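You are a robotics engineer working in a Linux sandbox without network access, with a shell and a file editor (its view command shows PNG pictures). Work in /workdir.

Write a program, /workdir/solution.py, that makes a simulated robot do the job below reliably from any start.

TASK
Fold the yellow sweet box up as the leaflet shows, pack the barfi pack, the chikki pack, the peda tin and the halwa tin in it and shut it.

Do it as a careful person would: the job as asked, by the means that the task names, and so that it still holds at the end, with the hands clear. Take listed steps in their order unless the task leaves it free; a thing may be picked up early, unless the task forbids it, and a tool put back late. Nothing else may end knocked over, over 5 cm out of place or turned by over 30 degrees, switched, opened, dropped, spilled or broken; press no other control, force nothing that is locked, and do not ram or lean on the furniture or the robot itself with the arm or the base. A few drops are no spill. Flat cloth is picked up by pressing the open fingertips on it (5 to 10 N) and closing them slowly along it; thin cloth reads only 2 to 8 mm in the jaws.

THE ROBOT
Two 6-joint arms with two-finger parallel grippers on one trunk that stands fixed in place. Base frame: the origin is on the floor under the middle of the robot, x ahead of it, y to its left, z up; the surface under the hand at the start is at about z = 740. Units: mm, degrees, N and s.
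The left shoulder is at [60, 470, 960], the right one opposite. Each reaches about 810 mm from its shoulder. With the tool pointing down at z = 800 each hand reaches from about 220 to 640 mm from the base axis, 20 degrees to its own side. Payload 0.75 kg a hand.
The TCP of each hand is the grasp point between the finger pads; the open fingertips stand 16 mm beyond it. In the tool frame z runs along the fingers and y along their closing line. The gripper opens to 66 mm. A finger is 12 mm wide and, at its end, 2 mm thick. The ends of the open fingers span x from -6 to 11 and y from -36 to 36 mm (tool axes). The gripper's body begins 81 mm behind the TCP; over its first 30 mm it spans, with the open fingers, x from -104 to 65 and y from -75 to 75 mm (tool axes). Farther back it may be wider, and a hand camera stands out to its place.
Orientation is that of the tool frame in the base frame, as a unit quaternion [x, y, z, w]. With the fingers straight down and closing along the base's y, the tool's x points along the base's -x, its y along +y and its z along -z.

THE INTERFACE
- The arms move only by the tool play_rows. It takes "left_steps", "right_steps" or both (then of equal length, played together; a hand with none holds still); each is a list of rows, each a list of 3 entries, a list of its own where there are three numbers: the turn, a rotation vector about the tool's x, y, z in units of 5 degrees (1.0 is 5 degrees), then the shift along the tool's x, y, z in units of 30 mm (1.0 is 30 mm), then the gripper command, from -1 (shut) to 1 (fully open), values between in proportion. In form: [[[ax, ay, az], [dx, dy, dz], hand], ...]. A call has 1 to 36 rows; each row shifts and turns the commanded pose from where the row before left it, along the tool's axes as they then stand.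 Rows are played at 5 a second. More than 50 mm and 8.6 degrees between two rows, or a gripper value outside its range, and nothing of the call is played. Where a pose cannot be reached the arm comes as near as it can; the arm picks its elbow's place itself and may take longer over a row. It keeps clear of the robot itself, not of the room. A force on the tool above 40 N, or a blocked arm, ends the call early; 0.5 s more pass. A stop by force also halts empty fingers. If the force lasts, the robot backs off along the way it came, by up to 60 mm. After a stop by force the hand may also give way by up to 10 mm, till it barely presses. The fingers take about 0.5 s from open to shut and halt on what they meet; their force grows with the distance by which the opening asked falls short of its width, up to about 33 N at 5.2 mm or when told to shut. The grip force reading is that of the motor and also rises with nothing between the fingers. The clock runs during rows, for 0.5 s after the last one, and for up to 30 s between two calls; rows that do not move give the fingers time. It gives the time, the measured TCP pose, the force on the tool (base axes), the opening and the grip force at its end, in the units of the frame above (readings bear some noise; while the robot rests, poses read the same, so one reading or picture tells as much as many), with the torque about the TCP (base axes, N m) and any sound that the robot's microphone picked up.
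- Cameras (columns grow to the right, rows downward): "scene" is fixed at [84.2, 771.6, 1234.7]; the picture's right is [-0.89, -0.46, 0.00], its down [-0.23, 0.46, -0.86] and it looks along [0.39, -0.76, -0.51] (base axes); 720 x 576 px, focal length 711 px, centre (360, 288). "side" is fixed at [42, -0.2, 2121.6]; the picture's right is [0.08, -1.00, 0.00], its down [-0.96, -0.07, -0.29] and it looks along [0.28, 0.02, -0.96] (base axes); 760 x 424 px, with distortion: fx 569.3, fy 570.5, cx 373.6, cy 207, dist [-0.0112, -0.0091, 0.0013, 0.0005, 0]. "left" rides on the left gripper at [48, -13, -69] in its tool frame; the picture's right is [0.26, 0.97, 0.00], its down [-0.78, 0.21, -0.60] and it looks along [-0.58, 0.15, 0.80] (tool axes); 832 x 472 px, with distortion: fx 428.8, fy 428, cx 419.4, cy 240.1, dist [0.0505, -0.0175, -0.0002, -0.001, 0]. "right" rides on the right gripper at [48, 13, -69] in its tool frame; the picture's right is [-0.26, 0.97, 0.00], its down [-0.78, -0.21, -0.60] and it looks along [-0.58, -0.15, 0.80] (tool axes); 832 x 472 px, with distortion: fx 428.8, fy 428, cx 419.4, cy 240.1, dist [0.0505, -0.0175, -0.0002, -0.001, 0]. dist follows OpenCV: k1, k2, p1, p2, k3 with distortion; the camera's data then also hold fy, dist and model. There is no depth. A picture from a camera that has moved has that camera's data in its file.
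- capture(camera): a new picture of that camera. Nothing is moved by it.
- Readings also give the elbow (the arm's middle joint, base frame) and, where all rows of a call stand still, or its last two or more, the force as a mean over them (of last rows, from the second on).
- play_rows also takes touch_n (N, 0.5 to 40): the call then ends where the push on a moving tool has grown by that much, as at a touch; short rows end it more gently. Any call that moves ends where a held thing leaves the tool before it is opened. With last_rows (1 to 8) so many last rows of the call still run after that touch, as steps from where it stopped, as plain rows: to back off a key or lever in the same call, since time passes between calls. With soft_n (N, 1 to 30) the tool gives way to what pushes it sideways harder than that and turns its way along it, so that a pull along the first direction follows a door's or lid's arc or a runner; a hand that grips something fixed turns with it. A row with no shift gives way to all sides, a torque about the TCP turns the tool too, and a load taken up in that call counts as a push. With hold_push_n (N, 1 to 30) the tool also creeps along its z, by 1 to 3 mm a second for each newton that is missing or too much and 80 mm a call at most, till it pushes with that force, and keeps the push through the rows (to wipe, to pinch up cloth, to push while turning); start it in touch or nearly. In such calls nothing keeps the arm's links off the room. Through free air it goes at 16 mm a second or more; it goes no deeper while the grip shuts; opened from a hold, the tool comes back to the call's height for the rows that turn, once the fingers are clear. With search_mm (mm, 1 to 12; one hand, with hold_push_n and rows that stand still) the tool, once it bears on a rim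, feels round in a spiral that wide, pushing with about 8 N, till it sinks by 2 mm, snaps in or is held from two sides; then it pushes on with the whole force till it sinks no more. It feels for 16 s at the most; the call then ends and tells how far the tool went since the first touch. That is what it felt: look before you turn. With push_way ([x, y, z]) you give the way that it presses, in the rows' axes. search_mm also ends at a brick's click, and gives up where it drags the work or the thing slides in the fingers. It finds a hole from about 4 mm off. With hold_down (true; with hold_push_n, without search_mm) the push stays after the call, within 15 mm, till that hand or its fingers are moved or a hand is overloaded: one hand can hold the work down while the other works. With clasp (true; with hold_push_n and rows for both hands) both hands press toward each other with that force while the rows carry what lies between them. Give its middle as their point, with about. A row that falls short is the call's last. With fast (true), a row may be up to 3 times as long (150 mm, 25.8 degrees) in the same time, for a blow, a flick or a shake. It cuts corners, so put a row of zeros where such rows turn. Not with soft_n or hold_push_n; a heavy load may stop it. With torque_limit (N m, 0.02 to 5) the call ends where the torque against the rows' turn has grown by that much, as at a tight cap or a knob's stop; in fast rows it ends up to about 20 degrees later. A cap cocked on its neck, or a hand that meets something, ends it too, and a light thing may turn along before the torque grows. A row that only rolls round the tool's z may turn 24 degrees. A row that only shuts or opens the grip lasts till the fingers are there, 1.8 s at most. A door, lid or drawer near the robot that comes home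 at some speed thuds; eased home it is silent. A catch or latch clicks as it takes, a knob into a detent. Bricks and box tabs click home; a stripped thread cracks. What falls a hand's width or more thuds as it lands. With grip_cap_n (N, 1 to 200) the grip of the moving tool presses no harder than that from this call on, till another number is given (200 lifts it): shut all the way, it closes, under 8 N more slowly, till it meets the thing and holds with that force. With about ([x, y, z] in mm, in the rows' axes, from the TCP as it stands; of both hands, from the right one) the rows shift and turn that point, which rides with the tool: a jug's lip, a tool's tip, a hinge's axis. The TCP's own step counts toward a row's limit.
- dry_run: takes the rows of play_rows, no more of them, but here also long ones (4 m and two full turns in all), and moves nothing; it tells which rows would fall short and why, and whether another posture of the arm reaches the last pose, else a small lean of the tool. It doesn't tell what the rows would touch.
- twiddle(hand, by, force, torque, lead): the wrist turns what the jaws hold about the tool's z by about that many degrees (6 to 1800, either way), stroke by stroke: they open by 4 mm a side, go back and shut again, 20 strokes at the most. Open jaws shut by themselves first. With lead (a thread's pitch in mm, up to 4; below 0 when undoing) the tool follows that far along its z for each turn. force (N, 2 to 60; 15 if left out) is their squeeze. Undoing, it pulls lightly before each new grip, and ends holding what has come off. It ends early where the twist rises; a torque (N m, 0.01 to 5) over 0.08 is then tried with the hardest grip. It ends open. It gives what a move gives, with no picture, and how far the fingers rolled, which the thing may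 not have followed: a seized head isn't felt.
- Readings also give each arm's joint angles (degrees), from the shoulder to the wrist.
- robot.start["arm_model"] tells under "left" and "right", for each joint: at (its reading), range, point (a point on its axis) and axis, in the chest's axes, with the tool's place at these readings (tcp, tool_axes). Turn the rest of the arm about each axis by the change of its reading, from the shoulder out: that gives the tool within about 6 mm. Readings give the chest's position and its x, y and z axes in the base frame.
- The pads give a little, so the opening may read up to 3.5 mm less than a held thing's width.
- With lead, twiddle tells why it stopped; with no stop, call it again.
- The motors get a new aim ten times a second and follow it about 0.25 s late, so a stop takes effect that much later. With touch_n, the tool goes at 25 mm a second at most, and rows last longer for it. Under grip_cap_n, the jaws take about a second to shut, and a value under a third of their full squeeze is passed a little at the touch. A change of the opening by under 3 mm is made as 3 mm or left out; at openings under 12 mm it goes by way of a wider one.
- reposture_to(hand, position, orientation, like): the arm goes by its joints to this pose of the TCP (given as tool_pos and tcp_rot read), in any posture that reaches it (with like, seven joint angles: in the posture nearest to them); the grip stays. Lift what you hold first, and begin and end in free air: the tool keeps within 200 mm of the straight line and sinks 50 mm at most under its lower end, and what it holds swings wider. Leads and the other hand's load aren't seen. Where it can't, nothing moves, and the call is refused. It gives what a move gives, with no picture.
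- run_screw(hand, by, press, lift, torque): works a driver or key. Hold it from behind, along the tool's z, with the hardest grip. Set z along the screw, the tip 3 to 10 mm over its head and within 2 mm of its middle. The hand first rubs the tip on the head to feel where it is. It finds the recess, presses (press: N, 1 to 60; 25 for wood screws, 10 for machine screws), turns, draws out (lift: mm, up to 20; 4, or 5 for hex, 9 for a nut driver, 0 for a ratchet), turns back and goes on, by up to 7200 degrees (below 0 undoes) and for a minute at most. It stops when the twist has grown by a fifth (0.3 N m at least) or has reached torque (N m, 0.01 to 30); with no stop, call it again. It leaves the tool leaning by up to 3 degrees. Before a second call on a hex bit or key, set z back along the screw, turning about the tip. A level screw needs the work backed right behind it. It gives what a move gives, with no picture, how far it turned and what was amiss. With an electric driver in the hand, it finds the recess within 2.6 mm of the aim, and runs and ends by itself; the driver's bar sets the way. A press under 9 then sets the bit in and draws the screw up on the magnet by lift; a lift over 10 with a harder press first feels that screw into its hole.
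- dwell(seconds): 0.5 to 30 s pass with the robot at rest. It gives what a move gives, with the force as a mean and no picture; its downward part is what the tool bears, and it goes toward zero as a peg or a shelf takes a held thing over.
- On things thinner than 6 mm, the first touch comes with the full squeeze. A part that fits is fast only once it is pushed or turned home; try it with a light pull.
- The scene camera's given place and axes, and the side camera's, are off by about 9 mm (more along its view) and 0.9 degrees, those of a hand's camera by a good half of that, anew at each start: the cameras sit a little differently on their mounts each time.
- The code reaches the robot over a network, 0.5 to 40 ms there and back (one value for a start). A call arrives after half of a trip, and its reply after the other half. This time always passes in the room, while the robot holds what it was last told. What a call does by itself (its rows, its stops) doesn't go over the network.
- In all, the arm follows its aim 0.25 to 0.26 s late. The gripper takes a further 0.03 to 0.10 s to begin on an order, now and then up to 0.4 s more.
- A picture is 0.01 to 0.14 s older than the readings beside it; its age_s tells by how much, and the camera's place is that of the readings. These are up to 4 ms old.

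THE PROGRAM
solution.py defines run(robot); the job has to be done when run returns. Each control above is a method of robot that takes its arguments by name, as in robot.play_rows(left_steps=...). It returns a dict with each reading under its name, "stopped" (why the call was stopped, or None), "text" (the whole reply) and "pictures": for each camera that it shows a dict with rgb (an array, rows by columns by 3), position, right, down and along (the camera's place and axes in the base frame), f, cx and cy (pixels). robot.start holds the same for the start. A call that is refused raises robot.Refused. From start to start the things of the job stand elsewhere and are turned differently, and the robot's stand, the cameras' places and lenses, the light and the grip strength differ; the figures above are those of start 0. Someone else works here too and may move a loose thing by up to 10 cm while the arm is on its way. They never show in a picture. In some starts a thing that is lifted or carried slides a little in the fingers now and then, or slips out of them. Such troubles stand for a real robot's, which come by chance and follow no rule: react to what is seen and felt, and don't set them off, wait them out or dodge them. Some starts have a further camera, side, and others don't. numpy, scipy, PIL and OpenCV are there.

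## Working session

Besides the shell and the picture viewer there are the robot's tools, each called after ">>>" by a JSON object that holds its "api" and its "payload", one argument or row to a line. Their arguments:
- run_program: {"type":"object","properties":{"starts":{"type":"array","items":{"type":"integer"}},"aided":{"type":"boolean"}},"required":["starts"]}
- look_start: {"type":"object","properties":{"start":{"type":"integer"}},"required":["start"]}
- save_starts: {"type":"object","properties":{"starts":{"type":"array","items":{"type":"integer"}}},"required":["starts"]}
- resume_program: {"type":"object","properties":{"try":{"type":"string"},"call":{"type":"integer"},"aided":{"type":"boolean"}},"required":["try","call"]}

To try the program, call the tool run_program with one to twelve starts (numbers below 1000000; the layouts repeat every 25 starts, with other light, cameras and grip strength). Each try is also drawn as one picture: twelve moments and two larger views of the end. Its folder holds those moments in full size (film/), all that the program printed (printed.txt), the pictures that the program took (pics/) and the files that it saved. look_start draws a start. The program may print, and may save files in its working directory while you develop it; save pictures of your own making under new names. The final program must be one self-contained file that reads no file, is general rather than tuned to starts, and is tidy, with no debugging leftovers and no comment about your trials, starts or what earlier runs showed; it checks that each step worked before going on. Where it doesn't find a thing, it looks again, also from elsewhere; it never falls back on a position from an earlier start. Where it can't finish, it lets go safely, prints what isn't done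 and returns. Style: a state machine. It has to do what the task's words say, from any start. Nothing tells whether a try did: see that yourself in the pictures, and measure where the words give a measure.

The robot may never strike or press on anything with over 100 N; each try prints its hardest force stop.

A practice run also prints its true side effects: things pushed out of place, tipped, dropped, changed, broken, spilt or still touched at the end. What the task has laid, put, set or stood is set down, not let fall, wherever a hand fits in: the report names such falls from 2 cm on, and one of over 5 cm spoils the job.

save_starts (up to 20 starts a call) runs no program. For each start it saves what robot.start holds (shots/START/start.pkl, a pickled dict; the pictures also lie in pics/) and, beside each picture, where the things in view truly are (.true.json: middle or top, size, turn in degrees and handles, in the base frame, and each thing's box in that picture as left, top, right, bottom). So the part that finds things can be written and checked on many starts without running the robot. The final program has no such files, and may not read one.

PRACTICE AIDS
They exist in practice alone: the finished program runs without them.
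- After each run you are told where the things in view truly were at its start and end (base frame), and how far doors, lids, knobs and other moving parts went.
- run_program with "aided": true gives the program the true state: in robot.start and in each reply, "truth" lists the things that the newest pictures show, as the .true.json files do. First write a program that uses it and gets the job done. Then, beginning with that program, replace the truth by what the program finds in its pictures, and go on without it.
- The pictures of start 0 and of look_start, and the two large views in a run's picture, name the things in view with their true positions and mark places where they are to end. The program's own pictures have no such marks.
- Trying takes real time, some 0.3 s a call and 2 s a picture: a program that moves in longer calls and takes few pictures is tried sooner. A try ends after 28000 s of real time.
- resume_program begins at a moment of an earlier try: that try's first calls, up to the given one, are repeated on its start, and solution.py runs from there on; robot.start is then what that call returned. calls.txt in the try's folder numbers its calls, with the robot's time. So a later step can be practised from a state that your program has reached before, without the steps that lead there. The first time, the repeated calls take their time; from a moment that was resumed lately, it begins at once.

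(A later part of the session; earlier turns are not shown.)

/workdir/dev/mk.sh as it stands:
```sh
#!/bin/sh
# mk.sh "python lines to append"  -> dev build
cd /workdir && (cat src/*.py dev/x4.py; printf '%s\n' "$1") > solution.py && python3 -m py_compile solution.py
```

>>> {"api": "run_program", "payload": {
  "starts": [9,10,14,15,16,18],
  "aided": true
}}

```text
start 9: the program ran to its end; ended at 1444 s after 579 calls; force stops 0; side effects: none; picture: runs/118_start9/film.png
truly, at the start (base frame, mm): yellow sweet box middle [457.0, -111.0, 741.0], turned -10.0 degrees; barfi pack middle [644.0, -427.0, 751.0], turned 45.0 degrees; yellow sweet box inside top [457.0, -110.0, 743.0], turned -10.0 degrees; chikki pack middle [443.0, -365.0, 750.0], turned -69.0 degrees; peda tin middle [435.0, 243.0, 751.0], turned 167.0 degrees; halwa tin middle [590.0, 332.0, 751.0], turned -38.0 degrees; yellow sweet box wall top middle [435.0, -236.0, 741.0], turned to -0.0 degrees (shut 90.0, open 0.0); yellow sweet box inner wall middle [430.0, -264.0, 741.0], turned to -0.0 degrees (shut 90.0, open 0.0); yellow sweet box front wall middle [440.0, -207.0, 741.0], turned to -0.0 degrees (shut 90.0, open 0.0); yellow sweet box left lid wing middle [396.0, 95.0, 741.0], turned to 0.0 degrees (shut 90.0, open 0.0); yellow sweet box left front ear middle [335.0, -189.0, 741.0], turned to -0.0 degrees (shut 90.0, open 0.0); yellow sweet box left back ear middle [369.0, 3.0, 741.0], turned to 0.0 degrees (shut 90.0, open 0.0); yellow sweet box right front ear middle [545.0, -226.0, 741.0], turned to -0.0 degrees (shut 90.0, open 0.0); yellow sweet box left side middle [352.0, -93.0, 741.0], turned to -0.0 degrees (shut 90.0, open 0.0); yellow sweet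 box lid middle [490.0, 75.0, 741.0], turned to -0.0 degrees (shut 90.0, open 0.0); yellow sweet box right side middle [563.0, -130.0, 741.0], turned to -0.0 degrees (shut 90.0, open 0.0)
truly, at the end (base frame, mm): yellow sweet box middle [373.0, 3.0, 741.0], turned 1.0 degrees; barfi pack middle [410.0, -13.0, 754.0], turned 0.0 degrees; yellow sweet box inside top [373.0, 5.0, 743.0], turned 1.0 degrees; chikki pack middle [336.0, -15.0, 753.0], turned 2.0 degrees; halwa tin middle [342.0, 38.0, 754.0], turned -37.0 degrees; yellow sweet box wall top middle [375.0, -66.0, 792.0], turned to 92.2 degrees (shut 90.0, open 0.0); yellow sweet box back wall middle [372.0, 76.0, 767.0], turned to 87.5 degrees (shut 90.0, open 0.0); yellow sweet box front wall middle [375.0, -69.0, 767.0], turned to 89.5 degrees (shut 90.0, open 0.0); yellow sweet box right back ear middle [425.0, 72.0, 767.0], turned to 89.4 degrees (shut 90.0, open 0.0); yellow sweet box inner wall middle [374.0, -62.0, 767.0], turned to 87.7 degrees (shut 90.0, open 0.0); yellow sweet box left back ear middle [319.0, 70.0, 767.0], turned to 89.4 degrees (shut 90.0, open 0.0); yellow sweet box right front ear middle [427.0, -65.0, 767.0], turned to 89.6 degrees (shut 90.0, open 0.0); yellow sweet box lid flap middle [374.0, -58.0, 772.0], turned to 86.8 degrees (shut 90.0, open 0.0); yellow sweet box left front ear middle [322.0, -67.0, 767.0], turned to 89.6 degrees (shut 90.0, open 0.0); yellow sweet box lid middle [373.0, 10.0, 793.0], turned to 92.2 degrees (shut 90.0, open 0.0); yellow sweet box right lid wing middle [449.0, 8.0, 774.0], turned to 94.6 degrees (shut 90.0, open 0.0)
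truly, parts that move: yellow sweet box wall top turns from 90 (shut) to 0 (open) degrees: -0 at the start, -0 to 95 on the way, 92.2 at the end; yellow sweet box inner wall turns from 90 (shut) to 0 (open) degrees: -0 at the start, -0 to 132.6 on the way, 87.7 at the end; yellow sweet box front wall turns from 90 (shut) to 0 (open) degrees: -0 at the start, -0.2 to 90.5 on the way, 89.5 at the end; yellow sweet box left lid wing turns from 90 (shut) to 0 (open) degrees: 0 at the start, 0 to 162.6 on the way, 92.7 at the end; yellow sweet box left front ear turns from 90 (shut) to 0 (open) degrees: -0 at the start, -68.5 to 172 on the way, 89.6 at the end; yellow sweet box left back ear turns from 90 (shut) to 0 (open) degrees: 0 at the start, -68.4 to 167.4 on the way, 89.4 at the end; yellow sweet box right front ear turns from 90 (shut) to 0 (open) degrees: -0 at the start, -72.3 to 172 on the way, 89.6 at the end; yellow sweet box left side turns from 90 (shut) to 0 (open) degrees: -0 at the start, -0 to 157.8 on the way, 89.7 at the end
90 stopped: the peda tin is no longer where it was seen
149 prise >> stopped in row 10 (right hand): the held thing left the tool; the commanded pose is now
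283 seat >> stopped in row 3 (right hand): the held thing left the tool; the commanded pose is now t
DONE 579 t=1444 {'clear the peda tin': 2, 'bring the box to its place of work': 4, 'prise up the far

start 10: the program ran to its end; ended at 1606 s after 658 calls; force stops 0; side effects: sweet box inner is still touched; sweet box flap is still touched; picture: runs/118_start10/film.png
truly, at the start (base frame, mm): yellow sweet box middle [434.0, -116.0, 741.0], turned 12.0 degrees; barfi pack middle [447.0, -443.0, 751.0], turned -180.0 degrees; yellow sweet box inside top [433.0, -114.0, 743.0], turned 12.0 degrees; chikki pack middle [638.0, -434.0, 750.0], turned 126.0 degrees; peda tin middle [523.0, 320.0, 751.0], turned 35.0 degrees; halwa tin middle [334.0, 274.0, 751.0], turned -97.0 degrees; yellow sweet box left lid wing middle [299.0, 52.0, 741.0], turned to 0.0 degrees (shut 90.0, open 0.0); yellow sweet box left front ear middle [350.0, -234.0, 741.0], turned to -0.0 degrees (shut 90.0, open 0.0); yellow sweet box left back ear middle [309.0, -44.0, 741.0], turned to 0.0 degrees (shut 90.0, open 0.0); yellow sweet box left side middle [329.0, -138.0, 741.0], turned to -0.0 degrees (shut 90.0, open 0.0); yellow sweet box front wall middle [454.0, -211.0, 741.0], turned to -0.0 degrees (shut 90.0, open 0.0); yellow sweet box lid middle [394.0, 69.0, 741.0], turned to -0.0 degrees (shut 90.0, open 0.0); yellow sweet box wall top middle [460.0, -239.0, 741.0], turned to -0.0 degrees (shut 90.0, open 0.0); yellow sweet box inner wall middle [466.0, -267.0, 741.0], turned to -0.0 degrees (shut 90.0, open 0.0); yellow sweet box lid flap middle [376.0, 155.0, 741.0], turned to 0.0 degrees (shut 90.0, open 0.0); yellow sweet box back wall middle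 [413.0, -21.0, 741.0], turned to -0.0 degrees (shut 90.0, open 0.0)
truly, at the end (base frame, mm): yellow sweet box middle [447.0, -64.0, 927.0], turned -63.0 degrees; barfi pack middle [450.0, -98.0, 892.0], turned 117.0 degrees; yellow sweet box inside top [449.0, -65.0, 927.0], turned -63.0 degrees; chikki pack middle [440.0, -69.0, 946.0], turned 117.0 degrees; peda tin middle [501.0, -81.0, 890.0], turned -6.0 degrees; halwa tin middle [492.0, -59.0, 933.0], turned -162.0 degrees; yellow sweet box wall top middle [399.0, -132.0, 947.0], turned to 90.6 degrees (shut 90.0, open 0.0); yellow sweet box front wall middle [388.0, -113.0, 935.0], turned to 89.4 degrees (shut 90.0, open 0.0); yellow sweet box inner wall middle [395.0, -110.0, 936.0], turned to 88.6 degrees (shut 90.0, open 0.0); yellow sweet box lid flap middle [419.0, -136.0, 954.0], turned to -115.5 degrees (shut 90.0, open 0.0); yellow sweet box left front ear middle [380.0, -89.0, 981.0], turned to 89.6 degrees (shut 90.0, open 0.0); yellow sweet box right front ear middle [403.0, -133.0, 889.0], turned to 89.6 degrees (shut 90.0, open 0.0); yellow sweet box lid middle [468.0, -101.0, 950.0], turned to 95.3 degrees (shut 90.0, open 0.0); yellow sweet box left side middle [436.0, -51.0, 1010.0], turned to 89.8 degrees (shut 90.0, open 0.0); yellow sweet box left lid wing middle [443.0, -53.0, 1008.0], turned to 89.1 degrees (shut 90.0, open 0.0); yellow sweet box right side middle [473.0, -120.0, 867.0], turned to 89.8 degrees (shut 90.0, open 0.0)
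truly, parts that move: yellow sweet box left lid wing turns from 90 (shut) to 0 (open) degrees: 0 at the start, 0 to 160.2 on the way, 89.1 at the end; yellow sweet box left front ear turns from 90 (shut) to 0 (open) degrees: -0 at the start, -70.6 to 167.6 on the way, 89.6 at the end; yellow sweet box left back ear turns from 90 (shut) to 0 (open) degrees: 0 at the start, -70.6 to 168 on the way, 89.4 at the end; yellow sweet box left side turns from 90 (shut) to 0 (open) degrees: -0 at the start, -0 to 158.5 on the way, 89.8 at the end; yellow sweet box front wall turns from 90 (shut) to 0 (open) degrees: -0 at the start, -0.2 to 90.6 on the way, 89.4 at the end; yellow sweet box lid turns from 90 (shut) to 0 (open) degrees: -0 at the start, -1.2 to 95.8 on the way, 95.3 at the end; yellow sweet box wall top turns from 90 (shut) to 0 (open) degrees: -0 at the start, -0 to 94.8 on the way, 90.6 at the end; yellow sweet box inner wall turns from 90 (shut) to 0 (open) degrees: -0 at the start, -0 to 132.5 on the way, 88.6 at the end
561 stopped: the halwa tin is no longer where it was seen
until 658

start 14: the program ran to its end; ended at 1552 s after 634 calls; force stops 1, the hardest at 40 N; side effects: none; picture: runs/118_start14/film.png
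truly, at the start (base frame, mm): yellow sweet box middle [407.0, -36.0, 741.0], turned 32.0 degrees; barfi pack middle [323.0, -366.0, 751.0], turned -104.0 degrees; yellow sweet box inside top [406.0, -35.0, 743.0], turned 32.0 degrees; chikki pack middle [641.0, -400.0, 750.0], turned 0.0 degrees; peda tin middle [493.0, 300.0, 751.0], turned -91.0 degrees; halwa tin middle [421.0, 371.0, 751.0], turned -90.0 degrees; yellow sweet box left front ear middle [369.0, -176.0, 741.0], turned to -0.0 degrees (shut 90.0, open 0.0); yellow sweet box left side middle [317.0, -93.0, 741.0], turned to -0.0 degrees (shut 90.0, open 0.0); yellow sweet box front wall middle [459.0, -119.0, 741.0], turned to -0.0 degrees (shut 90.0, open 0.0); yellow sweet box lid middle [307.0, 124.0, 741.0], turned to -0.0 degrees (shut 90.0, open 0.0); yellow sweet box wall top middle [474.0, -143.0, 741.0], turned to -0.0 degrees (shut 90.0, open 0.0); yellow sweet box left back ear middle [265.0, -11.0, 741.0], turned to 0.0 degrees (shut 90.0, open 0.0); yellow sweet box right lid wing middle [386.0, 178.0, 741.0], turned to 0.0 degrees (shut 90.0, open 0.0); yellow sweet box inner wall middle [490.0, -167.0, 741.0], turned to -0.0 degrees (shut 90.0, open 0.0); yellow sweet box back wall middle [356.0, 46.0, 741.0], turned to -0.0 degrees (shut 90.0, open 0.0); yellow sweet box lid flap middle [260.0, 198.0, 741.0], turned to 0.0 degrees (shut 90.0, open 0.0)
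truly, at the end (base frame, mm): yellow sweet box middle [381.0, 3.0, 741.0], turned 1.0 degrees; barfi pack middle [416.0, -13.0, 754.0], turned -178.0 degrees; yellow sweet box inside top [381.0, 5.0, 743.0], turned 1.0 degrees; chikki pack middle [341.0, -16.0, 753.0], turned 2.0 degrees; peda tin middle [413.0, 37.0, 754.0], turned -96.0 degrees; halwa tin middle [352.0, 38.0, 754.0], turned -94.0 degrees; yellow sweet box wall top middle [382.0, -65.0, 792.0], turned to 93.3 degrees (shut 90.0, open 0.0); yellow sweet box front wall middle [382.0, -69.0, 767.0], turned to 89.5 degrees (shut 90.0, open 0.0); yellow sweet box back wall middle [380.0, 76.0, 767.0], turned to 87.7 degrees (shut 90.0, open 0.0); yellow sweet box inner wall middle [382.0, -62.0, 767.0], turned to 86.0 degrees (shut 90.0, open 0.0); yellow sweet box right front ear middle [435.0, -64.0, 767.0], turned to 89.6 degrees (shut 90.0, open 0.0); yellow sweet box left front ear middle [330.0, -66.0, 767.0], turned to 89.6 degrees (shut 90.0, open 0.0); yellow sweet box right back ear middle [433.0, 72.0, 767.0], turned to 89.5 degrees (shut 90.0, open 0.0); yellow sweet box lid flap middle [382.0, -57.0, 767.0], turned to 85.4 degrees (shut 90.0, open 0.0); yellow sweet box left back ear middle [327.0, 71.0, 767.0], turned to 89.5 degrees (shut 90.0, open 0.0); yellow sweet box lid middle [381.0, 10.0, 790.0], turned to 94.3 degrees (shut 90.0, open 0.0)
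truly, parts that move: yellow sweet box left front ear turns from 90 (shut) to 0 (open) degrees: -0 at the start, -69.7 to 166.7 on the way, 89.6 at the end; yellow sweet box left side turns from 90 (shut) to 0 (open) degrees: -0 at the start, -0 to 158.2 on the way, 89.7 at the end; yellow sweet box front wall turns from 90 (shut) to 0 (open) degrees: -0 at the start, -0.2 to 90.6 on the way, 89.5 at the end; yellow sweet box lid turns from 90 (shut) to 0 (open) degrees: -0 at the start, -1.2 to 94.4 on the way, 94.3 at the end; yellow sweet box wall top turns from 90 (shut) to 0 (open) degrees: -0 at the start, -0 to 95 on the way, 93.3 at the end; yellow sweet box left back ear turns from 90 (shut) to 0 (open) degrees: 0 at the start, -69.7 to 170.7 on the way, 89.5 at the end; yellow sweet box right lid wing turns from 90 (shut) to 0 (open) degrees: 0 at the start, 0 to 172 on the way, 92.3 at the end; yellow sweet box inner wall turns from 90 (shut) to 0 (open) degrees: -0 at the start, -0 to 134.9 on the way, 86 at the end
195 prise >> stopped in row 10 (right hand): the held thing left the tool; the commanded pose is now
196 prise >> stopped in row 1 (right hand): the held thing left the tool; the commanded pose is now 
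347 prise >> stopped in row 2 (right hand): the force on the tool passed its limit at 40 N (the read
546 stopped: the peda tin is no longer where it was seen
DONE 634 t=1552 {'bring the box to its place of work': 5, 'prise up the inner': 2, 'prise up the far

start 15: the program ran to its end; ended at 1571 s after 622 calls; force stops 0; side effects: none; picture: runs/118_start15/film.png
truly, at the start (base frame, mm): yellow sweet box middle [411.0, -100.0, 741.0], turned 25.0 degrees; barfi pack middle [260.0, -327.0, 751.0], turned -118.0 degrees; yellow sweet box inside top [410.0, -99.0, 743.0], turned 25.0 degrees; chikki pack middle [498.0, -320.0, 750.0], turned -57.0 degrees; peda tin middle [269.0, 257.0, 751.0], turned 82.0 degrees; halwa tin middle [280.0, 412.0, 751.0], turned -146.0 degrees; yellow sweet box lid middle [332.0, 71.0, 741.0], turned to -0.0 degrees (shut 90.0, open 0.0); yellow sweet box lid flap middle [295.0, 151.0, 741.0], turned to 0.0 degrees (shut 90.0, open 0.0); yellow sweet box right lid wing middle [418.0, 115.0, 741.0], turned to 0.0 degrees (shut 90.0, open 0.0); yellow sweet box left lid wing middle [243.0, 34.0, 741.0], turned to 0.0 degrees (shut 90.0, open 0.0); yellow sweet box back wall middle [370.0, -12.0, 741.0], turned to -0.0 degrees (shut 90.0, open 0.0); yellow sweet box right back ear middle [468.0, 32.0, 741.0], turned to 0.0 degrees (shut 90.0, open 0.0); yellow sweet box left back ear middle [273.0, -57.0, 741.0], turned to 0.0 degrees (shut 90.0, open 0.0); yellow sweet box left front ear middle [355.0, -234.0, 741.0], turned to -0.0 degrees (shut 90.0, open 0.0); yellow sweet box wall top middle [464.0, -215.0, 741.0], turned to -0.0 degrees (shut 90.0, open 0.0); yellow sweet box inner wall middle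 [476.0, -241.0, 741.0], turned to -0.0 degrees (shut 90.0, open 0.0)
truly, at the end (base frame, mm): yellow sweet box middle [365.0, 8.0, 741.0], turned -1.0 degrees; barfi pack middle [396.0, -10.0, 754.0], turned 179.0 degrees; yellow sweet box inside top [365.0, 9.0, 743.0], turned -1.0 degrees; chikki pack middle [325.0, -10.0, 753.0], turned -1.0 degrees; peda tin middle [403.0, 42.0, 754.0], turned 78.0 degrees; halwa tin middle [337.0, 46.0, 754.0], turned -147.0 degrees; yellow sweet box back wall middle [366.0, 80.0, 767.0], turned to 87.6 degrees (shut 90.0, open 0.0); yellow sweet box wall top middle [364.0, -61.0, 793.0], turned to 90.3 degrees (shut 90.0, open 0.0); yellow sweet box right back ear middle [419.0, 76.0, 767.0], turned to 89.5 degrees (shut 90.0, open 0.0); yellow sweet box left back ear middle [313.0, 77.0, 767.0], turned to 89.4 degrees (shut 90.0, open 0.0); yellow sweet box front wall middle [364.0, -64.0, 767.0], turned to 89.4 degrees (shut 90.0, open 0.0); yellow sweet box right front ear middle [417.0, -61.0, 767.0], turned to 89.6 degrees (shut 90.0, open 0.0); yellow sweet box inner wall middle [364.0, -57.0, 767.0], turned to 89.0 degrees (shut 90.0, open 0.0); yellow sweet box left front ear middle [312.0, -60.0, 767.0], turned to 89.6 degrees (shut 90.0, open 0.0); yellow sweet box lid flap middle [364.0, -53.0, 768.0], turned to 85.8 degrees (shut 90.0, open 0.0); yellow sweet box lid middle [365.0, 15.0, 791.0], turned to 93.8 degrees (shut 90.0, open 0.0)
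truly, parts that move: yellow sweet box lid turns from 90 (shut) to 0 (open) degrees: -0 at the start, -1.1 to 93.9 on the way, 93.8 at the end; yellow sweet box lid flap turns from 90 (shut) to 0 (open) degrees: 0 at the start, 0 to 111.1 on the way, 85.8 at the end; yellow sweet box right lid wing turns from 90 (shut) to 0 (open) degrees: 0 at the start, 0 to 172 on the way, 91.2 at the end; yellow sweet box left lid wing turns from 90 (shut) to 0 (open) degrees: 0 at the start, 0 to 160.4 on the way, 94.1 at the end; yellow sweet box back wall turns from 90 (shut) to 0 (open) degrees: -0 at the start, -0.9 to 90.5 on the way, 87.6 at the end; yellow sweet box right back ear turns from 90 (shut) to 0 (open) degrees: 0 at the start, -27.9 to 172 on the way, 89.5 at the end; yellow sweet box left back ear turns from 90 (shut) to 0 (open) degrees: 0 at the start, -71.4 to 165.2 on the way, 89.4 at the end; yellow sweet box left front ear turns from 90 (shut) to 0 (open) degrees: -0 at the start, -71.4 to 172 on the way, 89.6 at the end
275 seat >> stopped in row 3 (right hand): the held thing left the tool; the commanded pose is now t
529 stopped: the peda tin is no longer where it was seen
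DONE 622 t=1571 {'bring the box to its place of work': 4, 'prise up the far side': 2, 'prise up the

start 16: the program ran to its end; ended at 1690 s after 708 calls; force stops 2, the hardest at 40 N; side effects: none; picture: runs/118_start16/film.png
truly, at the start (base frame, mm): yellow sweet box middle [392.0, -33.0, 741.0], turned 32.0 degrees; barfi pack middle [351.0, -310.0, 751.0], turned 18.0 degrees; yellow sweet box inside top [391.0, -32.0, 743.0], turned 32.0 degrees; chikki pack middle [459.0, -300.0, 750.0], turned 171.0 degrees; peda tin middle [421.0, 297.0, 751.0], turned 98.0 degrees; halwa tin middle [599.0, 259.0, 751.0], turned -72.0 degrees; yellow sweet box left front ear middle [354.0, -173.0, 741.0], turned to -0.0 degrees (shut 90.0, open 0.0); yellow sweet box inner wall middle [475.0, -163.0, 741.0], turned to -0.0 degrees (shut 90.0, open 0.0); yellow sweet box wall top middle [460.0, -139.0, 741.0], turned to -0.0 degrees (shut 90.0, open 0.0); yellow sweet box front wall middle [444.0, -115.0, 741.0], turned to -0.0 degrees (shut 90.0, open 0.0); yellow sweet box left side middle [302.0, -91.0, 741.0], turned to -0.0 degrees (shut 90.0, open 0.0); yellow sweet box lid middle [290.0, 127.0, 741.0], turned to -0.0 degrees (shut 90.0, open 0.0); yellow sweet box back wall middle [340.0, 49.0, 741.0], turned to -0.0 degrees (shut 90.0, open 0.0); yellow sweet box right lid wing middle [370.0, 181.0, 741.0], turned to 0.0 degrees (shut 90.0, open 0.0); yellow sweet box right back ear middle [430.0, 106.0, 741.0], turned to 0.0 degrees (shut 90.0, open 0.0); yellow sweet box lid flap middle [243.0, 200.0, 741.0], turned to 0.0 degrees (shut 90.0, open 0.0)
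truly, at the end (base frame, mm): yellow sweet box middle [373.0, 5.0, 741.0], turned 0.0 degrees; barfi pack middle [406.0, -11.0, 754.0], turned 0.0 degrees; yellow sweet box inside top [373.0, 7.0, 743.0], turned 0.0 degrees; chikki pack middle [336.0, -13.0, 753.0], turned 180.0 degrees; peda tin middle [405.0, 38.0, 754.0], turned 98.0 degrees; halwa tin middle [342.0, 42.0, 754.0], turned -72.0 degrees; yellow sweet box wall top middle [373.0, -63.0, 792.0], turned to 92.8 degrees (shut 90.0, open 0.0); yellow sweet box back wall middle [373.0, 78.0, 767.0], turned to 87.7 degrees (shut 90.0, open 0.0); yellow sweet box right back ear middle [426.0, 74.0, 767.0], turned to 89.5 degrees (shut 90.0, open 0.0); yellow sweet box front wall middle [373.0, -67.0, 767.0], turned to 89.5 degrees (shut 90.0, open 0.0); yellow sweet box left back ear middle [320.0, 74.0, 767.0], turned to 89.5 degrees (shut 90.0, open 0.0); yellow sweet box right front ear middle [425.0, -63.0, 767.0], turned to 89.6 degrees (shut 90.0, open 0.0); yellow sweet box inner wall middle [373.0, -60.0, 767.0], turned to 86.9 degrees (shut 90.0, open 0.0); yellow sweet box left front ear middle [321.0, -63.0, 767.0], turned to 89.6 degrees (shut 90.0, open 0.0); yellow sweet box lid flap middle [373.0, -55.0, 767.0], turned to 84.9 degrees (shut 90.0, open 0.0); yellow sweet box lid middle [373.0, 12.0, 790.0], turned to 94.2 degrees (shut 90.0, open 0.0)
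truly, parts that move: yellow sweet box left front ear turns from 90 (shut) to 0 (open) degrees: -0 at the start, -73.6 to 172 on the way, 89.6 at the end; yellow sweet box inner wall turns from 90 (shut) to 0 (open) degrees: -0 at the start, -0 to 128.2 on the way, 86.9 at the end; yellow sweet box wall top turns from 90 (shut) to 0 (open) degrees: -0 at the start, -0 to 95 on the way, 92.8 at the end; yellow sweet box front wall turns from 90 (shut) to 0 (open) degrees: -0 at the start, -0.2 to 90.6 on the way, 89.5 at the end; yellow sweet box left side turns from 90 (shut) to 0 (open) degrees: -0 at the start, -0 to 159.4 on the way, 89.7 at the end; yellow sweet box lid turns from 90 (shut) to 0 (open) degrees: -0 at the start, -1 to 94.3 on the way, 94.2 at the end; yellow sweet box back wall turns from 90 (shut) to 0 (open) degrees: -0 at the start, -1.5 to 90.5 on the way, 87.7 at the end; yellow sweet box right lid wing turns from 90 (shut) to 0 (open) degrees: 0 at the start, 0 to 172 on the way, 96.3 at the end
115 drag >> stopped in row 7 (left hand): the force on the tool passed its limit at 40 N (the readin
209 fold >> stopped in row 10 (left hand): the force on the tool passed its limit at 40 N (the readi
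300 fold_ear >> stopped in row 23 (right hand): the held thing left the tool; the commanded pose is 
370 seat >> stopped in row 3 (right hand): the held thing left the tool; the commanded pose is now t
568 carry >> stopped in row 7 (right hand): the held thing left the tool; the commanded pose is now 
DONE 708 t=1690 {'find the flat box': 3, 'bring the box to its place of work': 6, 'move the arms fre

start 18: the program ran to its end; ended at 1407 s after 557 calls; force stops 0; side effects: none; picture: runs/118_start18/film.png
truly, at the start (base frame, mm): yellow sweet box middle [443.0, -51.0, 741.0], turned -17.0 degrees; barfi pack middle [417.0, -397.0, 751.0], turned 49.0 degrees; yellow sweet box inside top [444.0, -49.0, 743.0], turned -17.0 degrees; chikki pack middle [536.0, -305.0, 750.0], turned -164.0 degrees; peda tin middle [474.0, 358.0, 751.0], turned -38.0 degrees; halwa tin middle [597.0, 394.0, 751.0], turned 76.0 degrees; yellow sweet box left front ear middle [312.0, -111.0, 741.0], turned to -0.0 degrees (shut 90.0, open 0.0); yellow sweet box front wall middle [414.0, -143.0, 741.0], turned to -0.0 degrees (shut 90.0, open 0.0); yellow sweet box wall top middle [405.0, -171.0, 741.0], turned to -0.0 degrees (shut 90.0, open 0.0); yellow sweet box left side middle [341.0, -18.0, 741.0], turned to -0.0 degrees (shut 90.0, open 0.0); yellow sweet box inner wall middle [397.0, -198.0, 741.0], turned to -0.0 degrees (shut 90.0, open 0.0); yellow sweet box left back ear middle [370.0, 74.0, 741.0], turned to 0.0 degrees (shut 90.0, open 0.0); yellow sweet box left lid wing middle [409.0, 162.0, 741.0], turned to 0.0 degrees (shut 90.0, open 0.0); yellow sweet box right front ear middle [516.0, -176.0, 741.0], turned to -0.0 degrees (shut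 90.0, open 0.0); yellow sweet box back wall middle [472.0, 42.0, 741.0], turned to -0.0 degrees (shut 90.0, open 0.0); yellow sweet box lid middle [500.0, 130.0, 741.0], turned to -0.0 degrees (shut 90.0, open 0.0)
truly, at the end (base frame, mm): yellow sweet box middle [370.0, 0.0, 741.0], turned 0.0 degrees; barfi pack middle [404.0, -16.0, 754.0], turned 0.0 degrees; chikki pack middle [333.0, -19.0, 753.0], turned -179.0 degrees; peda tin middle [401.0, 33.0, 754.0], turned -35.0 degrees; halwa tin middle [338.0, 40.0, 754.0], turned 77.0 degrees; yellow sweet box wall top middle [370.0, -69.0, 792.0], turned to 93.6 degrees (shut 90.0, open 0.0); yellow sweet box back wall middle [369.0, 72.0, 767.0], turned to 87.5 degrees (shut 90.0, open 0.0); yellow sweet box right back ear middle [422.0, 69.0, 767.0], turned to 89.4 degrees (shut 90.0, open 0.0); yellow sweet box left back ear middle [316.0, 68.0, 767.0], turned to 89.4 degrees (shut 90.0, open 0.0); yellow sweet box front wall middle [370.0, -72.0, 767.0], turned to 89.5 degrees (shut 90.0, open 0.0); yellow sweet box right front ear middle [422.0, -68.0, 767.0], turned to 89.6 degrees (shut 90.0, open 0.0); yellow sweet box inner wall middle [370.0, -65.0, 767.0], turned to 85.6 degrees (shut 90.0, open 0.0); yellow sweet box lid flap middle [370.0, -60.0, 772.0], turned to 87.3 degrees (shut 90.0, open 0.0); yellow sweet box left front ear middle [318.0, -69.0, 767.0], turned to 89.6 degrees (shut 90.0, open 0.0); yellow sweet box lid middle [369.0, 7.0, 793.0], turned to 92.3 degrees (shut 90.0, open 0.0); yellow sweet box right lid wing middle [447.0, 4.0, 774.0], turned to 89.2 degrees (shut 90.0, open 0.0)
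truly, parts that move: yellow sweet box left front ear turns from 90 (shut) to 0 (open) degrees: -0 at the start, -69.9 to 172 on the way, 89.6 at the end; yellow sweet box front wall turns from 90 (shut) to 0 (open) degrees: -0 at the start, -0.2 to 90.6 on the way, 89.5 at the end; yellow sweet box wall top turns from 90 (shut) to 0 (open) degrees: -0 at the start, -0 to 95 on the way, 93.6 at the end; yellow sweet box left side turns from 90 (shut) to 0 (open) degrees: -0 at the start, -0.1 to 158.2 on the way, 89.7 at the end; yellow sweet box inner wall turns from 90 (shut) to 0 (open) degrees: -0 at the start, -0 to 136.8 on the way, 85.6 at the end; yellow sweet box left back ear turns from 90 (shut) to 0 (open) degrees: 0 at the start, -69.8 to 167.9 on the way, 89.4 at the end; yellow sweet box left lid wing turns from 90 (shut) to 0 (open) degrees: 0 at the start, 0 to 161.3 on the way, 91.5 at the end; yellow sweet box right front ear turns from 90 (shut) to 0 (open) degrees: -0 at the start, -56.1 to 172 on the way, 89.6 at the end
274 seat >> stopped in row 3 (right hand): the held thing left the tool; the commanded pose is now t
DONE 557 t=1407 {'bring the box to its place of work': 4, 'prise up the inner': 2, 'prise up the far
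```

```bash
cd /workdir; cut -c1-170 runs/118_start10/trace.txt | grep -v "peer\|above" | sed -n '3,80p'
```

```text
69 == view_sweets t=191
87 look 0.97 [434 -116 12] e0.5,-0.1,-0.2
87 == fold_sides t=227
107 look 0.97 [434 -116 12] e0.2,-0.1,-0.2
117 look 0.96 [409 -39 4] e1.3,-0.5,-0.2
131 look 0.95 [410 -40 4] e1.5,-0.5,-0.2 to=8(3) in=4(13)
145 look 0.95 [410 -39 4] e0.5,-0.4,-0.1 ns=22(21)
159 look 0.95 [410 -39 4] e0.8,-0.3,-0.1 to=12(4) in=11(25)
174 look 0.95 [409 -39 4] e1.1,0.5,-0.1 fs=8(9)
189 look 0.94 [406 -40 2] e1.1,0.3,0.1 fs=25(25)
211 look 0.96 [402 -39 1] e1.1,0.4,-0.5 to=15(3) in=9(25) fs=87(86) ffe=-12(-12) fbe=-12(-12) ns=94(93) nfe=-42(-39) nbe=-39(-39)
211 == fold_ears t=536
227 look 0.91 [404 -37 -1] e0.4,0.0,-0.3 ffe=97(88)
242 look 0.92 [407 -35 0] e0.8,0.6,0.1 ns=88(87) nfe=90(86)
257 look 0.94 [410 -40 -2] e1.4,0.9,-0.5 nfe=96(83) nbe=70(87)
267 look 0.91 [392 -26 -1] e1.4,0.6,-0.0 nfe=93(83) nbe=77(87)
283 look 0.92 [391 -29 0] e1.5,1.1,-0.7 fbe=76(88)
283 == roll_front t=730
300 w8.0 [ 0. -0.  2.] [-51.2  28.5] 0 90.5 58.7 120.7 tab -65.23
308 w8.0 [ 2. -4. 19.] [-68.8  55.6] 0 90.5 59.3 120.2 tab -65.28
311 w8.0 [ 2. -7. 29.] [-69.1  55.7] 0 90.5 59.9 119.5 tab -65.15
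314 w8.0 [ 2. -6. 36.] [-68.5  55.5] 0 90.5 60.5 119.0 tab -65.21
315 seat >> heard: click, click
318 w9.0 [ 1. -4. 32.] [-66.8  52.5] 2 90.5 85.4 95.1 tab -65.25
321 w20.2 [ 2. -4. 32.] [-66.7  52.7] 2 90.5 92.9 87.5 tab -65.16
330 look 0.98 [390 -28 -1] e0.7,1.4,-0.5 fr=89(89) to=68(92) in=75(87) fs=90(90) ffe=85(90) fbe=83(87) nfe=97(90) nbe=81(87)
330 == fold_wings t=816
340 look 0.98 [400 -60 0] e0.4,0.9,0.2 to=90(90) in=90(89) ffe=90(90) nfe=90(90)
354 look 0.98 [401 -64 -1] e0.3,1.6,-0.3 to=90(94) in=90(85) nw=29(29)
368 look 0.98 [401 -65 -1] e0.7,1.5,-0.2 fw=10(11)
382 look 0.97 [400 -67 -1] e1.3,1.4,-0.8 fw=31(33) nbe=80(84)
396 look 0.99 [401 -66 -1] e0.7,1.0,0.2 fl=28(28) nbe=77(84)
435 look 0.98 [400 -67 -1] e1.3,0.9,-0.7 fl=59(59) fw=89(89) nw=94(93)
435 == raise_lid t=1082
445 look 0.96 [370 13 -0] e1.2,1.2,-0.1 nbe=83(84)
459 look 0.89 [369 8 0] e1.4,1.2,0.2 ba=28(28) fbe=81(88)
459 == pack t=1149
480 look 0.90 [371 9 0] e2.8,0.7,-0.7
504 look 0.89 [371 9 0] e2.7,0.7,-0.7 fbe=72(88) nbe=83(87)
546 look 0.88 [371 9 0] e2.5,0.8,0.2 fbe=76(88)
561 stopped: the halwa tin is no longer where it was seen
567 look 0.89 [370 8 0] e2.5,0.4,0.1 li=-3(-1) fw=86(89) nbe=86(87)
592 look 0.88 [370 8 0] e2.5,0.4,0.2 nbe=83(87)
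595 == shut t=1440
621 look 0.95 [381 -1 2] e1.8,-0.7,0.3 ba=50(50) li=54(54) fl=19(20) fbe=81(89) nbe=80(89)
632 look 0.88 [371 12 0] e2.4,-0.1,-0.6 fw=89(89) nbe=81(87)
658 look 0.16 [479 20 9] e31.9,83.9,72.2 tilt62 ba=-16(87) li=19(95) fl=90(-116) fbe=88(89) nbe=88(89) nw=92(89)
until 658
```

View /workdir/runs/118_start10/film.png

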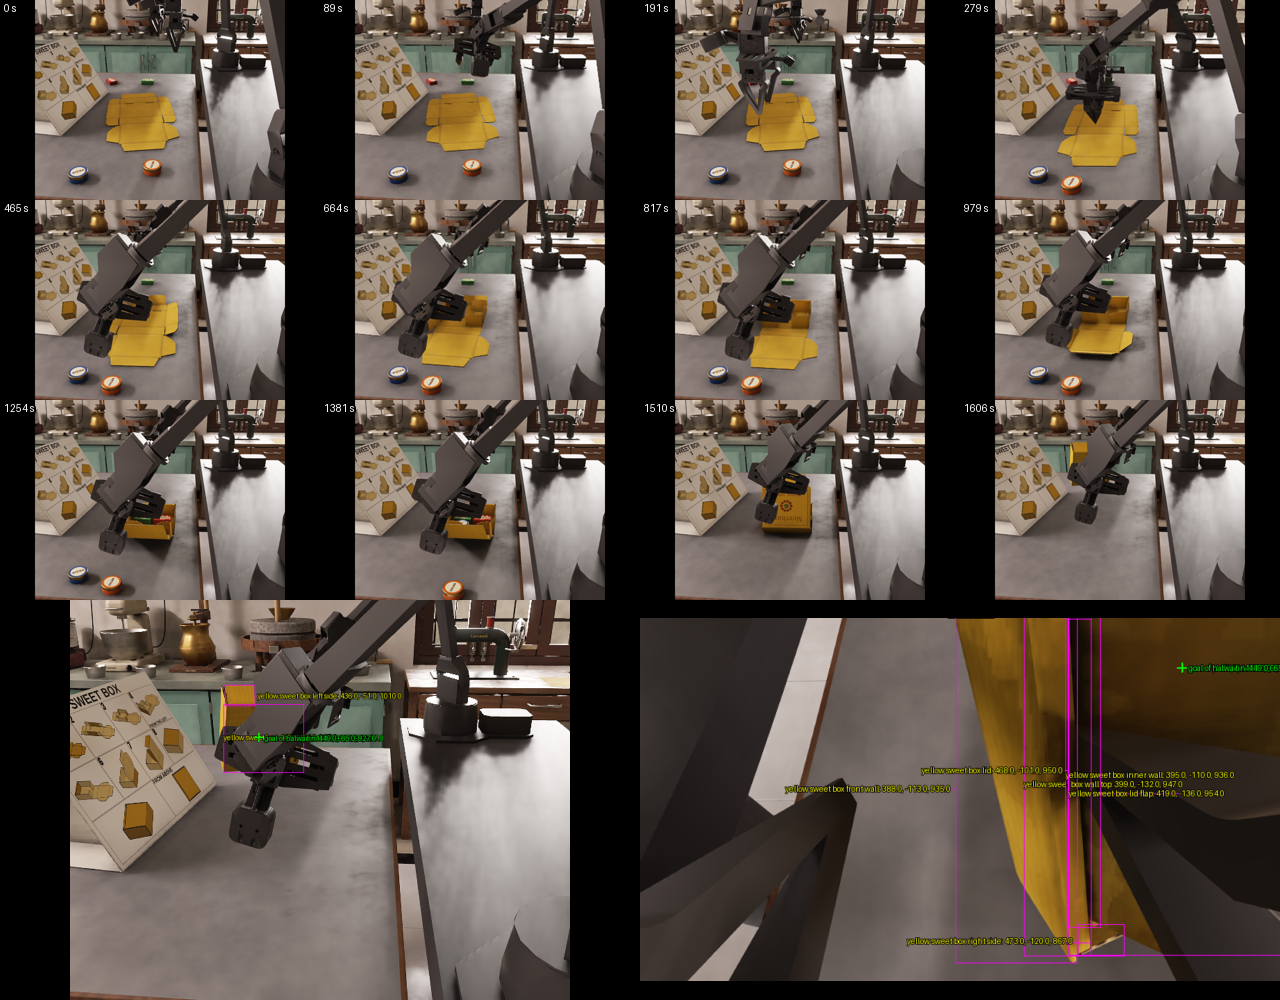

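```bash
cd /workdir; awk '$1>=595 && $1<=618 {p=1} $1>618 && $1 ~ /^[0-9]+$/ {p=0} p' runs/118_start10/log.txt | paste - - | cut -c1-150; cat dev/e31.py; for s in 9 14 15 16 18; do grep -A3 "== shut" runs/118_start$s/trace.txt | cut -c1-150;  grep -B8 "== shut" runs/118_start$s/trace.txt | grep look | tail -1; done
```

```text
595 capt peer.peer.take {'camera': 'left'}	596 play shut.approach.travel l F[ 1 -1  3] w66 g0 r F[-3 -2  1] w0 g23
      r e[ 0.5 -0.5  0.7]	597 play shut.shut.approach l F[ 2 -1  3] w66 g0 r F[1 0 4] w0 g23
      r e[0.3 0.6 1.4]	598 play shut.shut l F[ 2 -2  2] w66 g0 r F[-5 -4  2] w0 g23
      r e[-1.2  1.1  1.6]	599 play shut.shut l F[ 1 -1  2] w66 g0 r F[-2 -1 14] w0 g23
      r e[-1.6 -1.  -1.3]	600 play shut.approach.rise l F[ 0 -1 -6] w66 g0 r F[-3 -1 14] w0 g24
      l e[0.6 0.8 2.6]	601 play shut.approach.travel l F[ 8 -2 -4] w66 g0 r F[-2 -1 14] w0 g23
      l e[ 0.7  1.8 -1. ]	602 play shut.shut.approach l F[1 1 4] w66 g0 r F[-1 -1 14] w0 g24
      l e[-2.4  0.6 -3.3]	603 play shut.shut l F[-5  5  0] w66 g0 r F[ 0  0 15] w0 g23
604 play shut.shut l F[1 0 4] w66 g1 r F[-1 -1 14] w0 g23	      l e[-0.2 -2.3  5.7]
605 play shut.shut l F[0 0 5] w66 g1 r F[ 0  0 -4] w0 g23	      r e[-1.2  0.6 -0.8]
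606 play shut.shut l F[-5  6  5] w56 g1 r F[ 0  0 -5] w0 g23	      l e[ 0.8 -1.8  4.2]
607 play shut.shut l F[-5  7  8] w56 g2 r F[-6 -9  0] w0 g24	      r e[ 1.1 -5.7 -2.8]
608 play <module>.shut.shut l F[-6  8 14] w53 g1 r F[ 7  5 -9] w0 g24	      l e[ 3.8 -3.3  8.3] r e[ 2.4 -7.4 -7.3]
609 play shut.shut l F[0 3 5] w53 g1 r F[-2 -4  2] w18 g0	      r e[-2.3  0.5  2.3]
610 play <module>.shut.shut l F[-7  7  3] w53 g0 r F[ 0 -1  4] w18 g0	      l e[-0.  -0.6 -1.6] r e[ 0.  -0.2  1.7]
611 play <module>.shut.shut l F[-5  5  1] w50 g0 r F[-5 -8 22] w18 g1	      l e[-0.3 -1.4  1. ] r e[-0.4 -1.8  3.5]
612 dwel shut.<lambda>.wait l F[-4  4  2] w50 g0 r F[-4 -5 23] w18 g1	613 play shut.shut l F[ 6 -7 -5] w66 g0 r F[-3 -5 24] w18 g0
      l e[ 0.2 -0.6  1.3]	614 play shut.shut l F[ 3 -4 -4] w66 g0 r F[ 6  8 -3] w18 g0
      r e[-0.7  1.2 -1.8]	615 dwel shut.<lambda>.wait l F[ 3 -3 -4] w66 g0 r F[ 5  6 -2] w18 g0
616 play look.part.rise l F[-1  0 -6] w66 g0 r F[ 2  4 -6] w18 g0	      l e[ 1.5 -0.3  4.4] r e[-1.3  0.2 -2.5]
617 play shut.look.part l F[ 8 -6 -3] w66 g0 r F[ 7  7 -2] w18 g0	      l e[2.3 1.8 3.1] r e[-0.8 -0.1 -1.7]
618 play shut.look.travel l F[ 7 -4 -3] w66 g0 r F[ 6  3 -4] w66 g0	      r e[-0.7 -0.6  0.4] l e[-1.   0.4  0.4]
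LOUD=1; STRICT=0
def prepare(job):
    move=Rig.move; k=[0]
    def mv(s,paths,*a,**kw):
        move(s,paths,*a,**kw)
        F=[f for f in traceback.extract_stack() if f.name in('shut','approach','look')]
        if F and F[-1].name=='shut':
            k[0]+=1; say(k[0],F[-1].line[:50],tr(job,'back','lid','flap'),*[(job.hands.frame.local(s.actual(h).tip)).round() for h in paths])
    Rig.move=mv
    def f(): job.hands.shut(); say(tr(job,'back','lid','flap'))
    once(job,f)
552 == shut t=1369
578 look 0.96 [374 3 1] e1.4,-0.1,-0.2 ba=88(88) li=104(92) fl=93(87) fs=93(90) fbe=69(89) ns=92(90) nbe=86(89)
DONE 579 t=1444 {'clear the peda tin': 2, 'bring the box to its place of work': 4, 'prise up the far wing': 2, 'fold the far wing': 2}
549 look 0.99 [372 7 0] e1.7,0.5,0.2
607 == shut t=1474
633 look 0.96 [375 0 1] e-6.5,-2.8,-0.3 ba=89(88) li=93(94) fl=90(85) fs=93(90) fbe=68(90) ns=93(90) nbe=118(90)
DONE 634 t=1552 {'bring the box to its place of work': 5, 'prise up the inner': 2, 'prise up the far side': 3, 'prise up the near wing': 3, 'move the 
604 look 0.99 [372 7 0] e-6.5,-2.6,-0.6 nbe=81(88)
595 == shut t=1494
621 look 0.95 [372 7 -1] e6.8,-0.9,0.3 ba=89(88) li=92(94) fl=90(86) fs=93(89) fbe=69(90) ns=93(90) nbe=86(89)
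DONE 622 t=1571 {'bring the box to its place of work': 4, 'prise up the far side': 2, 'prise up the near wing': 3, 'prise up the far wing': 2, 'fold t
592 look 0.98 [372 9 -0] e6.8,0.3,-0.3 fbe=97(89)
681 == shut t=1613
707 look 0.95 [370 6 0] e-2.9,0.9,0.1 ba=89(88) li=93(94) fl=90(85) fs=93(90) fbe=67(90) ns=93(90) nbe=87(90)
DONE 708 t=1690 {'find the flat box': 3, 'bring the box to its place of work': 6, 'move the arms freely': 3, 'prise up the inner': 2, 'prise up the fa
678 look 0.98 [369 10 0] e-3.3,1.0,0.4 nbe=64(87)
530 == shut t=1332
556 look 0.99 [370 5 1] e0.1,4.6,1.0 ba=89(88) li=90(92) fl=124(87) fbe=85(89) ns=92(90) nbe=85(89)
DONE 557 t=1407 {'bring the box to its place of work': 4, 'prise up the inner': 2, 'prise up the far side': 2, 'prise up the far wing': 2}
527 look 0.99 [368 9 1] e0.4,4.6,0.6 fbe=78(89) nbe=76(89)
```

```bash
cd /workdir; sh dev/mk.sh "RESUME='118_start10:595 118_start10:632'
$(cat dev/e31.py)"; ls runs/118_start10/st6* runs/118_start10/st59*
```

```text
runs/118_start10/st592.pkl
runs/118_start10/st595.pkl
runs/118_start10/st621.pkl
runs/118_start10/st632.pkl
```

>>> {"api": "resume_program", "payload": {
  "try": "118_start10",
  "call": 595,
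  "aided": true
}}

```text
start 10: the program ran to its end; ended at 1498 s after 36 calls; force stops 0; side effects: sweet box flap is still touched; picture: runs/119_start10/film.png
truly, at the start (base frame, mm): yellow sweet box middle [434.0, -116.0, 741.0], turned 12.0 degrees; barfi pack middle [447.0, -443.0, 751.0], turned -180.0 degrees; yellow sweet box inside top [433.0, -114.0, 743.0], turned 12.0 degrees; chikki pack middle [638.0, -434.0, 750.0], turned 126.0 degrees; peda tin middle [523.0, 320.0, 751.0], turned 35.0 degrees; halwa tin middle [334.0, 274.0, 751.0], turned -97.0 degrees; yellow sweet box left lid wing middle [299.0, 52.0, 741.0], turned to 0.0 degrees (shut 90.0, open 0.0); yellow sweet box left front ear middle [350.0, -234.0, 741.0], turned to -0.0 degrees (shut 90.0, open 0.0); yellow sweet box left back ear middle [309.0, -44.0, 741.0], turned to 0.0 degrees (shut 90.0, open 0.0); yellow sweet box left side middle [329.0, -138.0, 741.0], turned to -0.0 degrees (shut 90.0, open 0.0); yellow sweet box front wall middle [454.0, -211.0, 741.0], turned to -0.0 degrees (shut 90.0, open 0.0); yellow sweet box lid middle [394.0, 69.0, 741.0], turned to -0.0 degrees (shut 90.0, open 0.0); yellow sweet box wall top middle [460.0, -239.0, 741.0], turned to -0.0 degrees (shut 90.0, open 0.0); yellow sweet box inner wall middle [466.0, -267.0, 741.0], turned to -0.0 degrees (shut 90.0, open 0.0); yellow sweet box lid flap middle [376.0, 155.0, 741.0], turned to 0.0 degrees (shut 90.0, open 0.0); yellow sweet box back wall middle [413.0, -21.0, 741.0], turned to -0.0 degrees (shut 90.0, open 0.0)
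truly, at the end (base frame, mm): yellow sweet box middle [379.0, 1.0, 741.0], turned 3.0 degrees; barfi pack middle [415.0, -13.0, 754.0], turned -177.0 degrees; yellow sweet box inside top [379.0, 3.0, 743.0], turned 3.0 degrees; chikki pack middle [343.0, -16.0, 753.0], turned -177.0 degrees; peda tin middle [410.0, 37.0, 754.0], turned 37.0 degrees; halwa tin middle [348.0, 38.0, 754.0], turned -99.0 degrees; yellow sweet box lid flap middle [383.0, -73.0, 826.0], turned to 18.1 degrees (shut 90.0, open 0.0); yellow sweet box wall top middle [382.0, -67.0, 792.0], turned to 92.7 degrees (shut 90.0, open 0.0); yellow sweet box back wall middle [376.0, 75.0, 767.0], turned to 86.1 degrees (shut 90.0, open 0.0); yellow sweet box lid middle [379.0, 12.0, 810.0], turned to 78.7 degrees (shut 90.0, open 0.0); yellow sweet box left back ear middle [323.0, 67.0, 767.0], turned to 89.4 degrees (shut 90.0, open 0.0); yellow sweet box front wall middle [382.0, -70.0, 767.0], turned to 89.5 degrees (shut 90.0, open 0.0); yellow sweet box inner wall middle [382.0, -63.0, 767.0], turned to 86.5 degrees (shut 90.0, open 0.0); yellow sweet box right back ear middle [429.0, 72.0, 767.0], turned to 89.4 degrees (shut 90.0, open 0.0); yellow sweet box left front ear middle [330.0, -69.0, 767.0], turned to 89.6 degrees (shut 90.0, open 0.0); yellow sweet box right front ear middle [435.0, -64.0, 767.0], turned to 89.6 degrees (shut 90.0, open 0.0)
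truly, parts that move: yellow sweet box left lid wing turns from 90 (shut) to 0 (open) degrees: 0 at the start, 0 to 160.2 on the way, 93.7 at the end; yellow sweet box left front ear turns from 90 (shut) to 0 (open) degrees: -0 at the start, -70.6 to 167.6 on the way, 89.6 at the end; yellow sweet box left back ear turns from 90 (shut) to 0 (open) degrees: 0 at the start, -70.6 to 168 on the way, 89.4 at the end; yellow sweet box left side turns from 90 (shut) to 0 (open) degrees: -0 at the start, -0 to 158.5 on the way, 89.7 at the end; yellow sweet box front wall turns from 90 (shut) to 0 (open) degrees: -0 at the start, -0.2 to 90.6 on the way, 89.5 at the end; yellow sweet box lid turns from 90 (shut) to 0 (open) degrees: -0 at the start, -1.2 to 91.7 on the way, 78.7 at the end; yellow sweet box wall top turns from 90 (shut) to 0 (open) degrees: -0 at the start, -0 to 94.8 on the way, 92.7 at the end; yellow sweet box inner wall turns from 90 (shut) to 0 (open) degrees: -0 at the start, -0 to 132.5 on the way, 86.5 at the end
595 == shut t=1440
595 == exp t=1440
1 rig.go(front, on_wall(-66, 62), free=True) ba=28 li=-1? fl=58? [ -1. -65.  64.]
2 rig.go(front, on_wall(-61, 55), on_wall(-61, 54.5, ba=28 li=-1? fl=58? [ -1. -62.  54.]
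3 rig.go(back, *path(pose), step=7) ba=90 li=42 fl=58 [-1. 59. 65.]
4 rig.go(front, on_wall(-66, 60), on_wall(-115, 66), ba=90 li=42 fl=58 [  -1. -116.   80.]
5 rig.go(back, astride(pose, 63), step=6) ba=90 li=53 fl=58 [ 1. 51. 59.]
6 rig.go(front, past_edge(flap), *[past_edge(angle,  ba=90 li=51 fl=93 [  1. -64.  60.]
7 rig.move({back: [astride(pose, 71, 6), astride(pos ba=90 li=65 fl=106 [ 2. 47. 56.] [  1. -62.  51.]
8 rig.go(front, on_wall(-80, 63, 0, 34), on_wall(-10 ba=90 li=72 fl=60 [ -2. -62. 101.]
9 rig.move({back: [astride(pose, 84, 6)], front: [on ba=89 li=83 fl=54 [ 0. 50. 46.] [ -0. -61.  70.]
10 rig.move({back: [astride(pose, 88, 4)], front: [on ba=87 li=92 fl=-3 [-1. 49. 46.] [  0. -60.  58.]
11 rig.go(back, astride(pose, 88, 0, 0), astride(pose ba=87 li=92 fl=-3 [-0. 58. 72.]
12 rig.go(front, on_wall(-60, 56, 0, 3, 18), on_wall( ba=86 li=79 fl=18 [ -0. -74.  89.]
ba=86 li=79 fl=18
DONE 631 t=1498 {'bring the box to its place of work': 4, 'prise up the inner': 2, 'prise up the far side': 2, 'prise up the far wing': 2, 'pack the halwa tin': 2}
```

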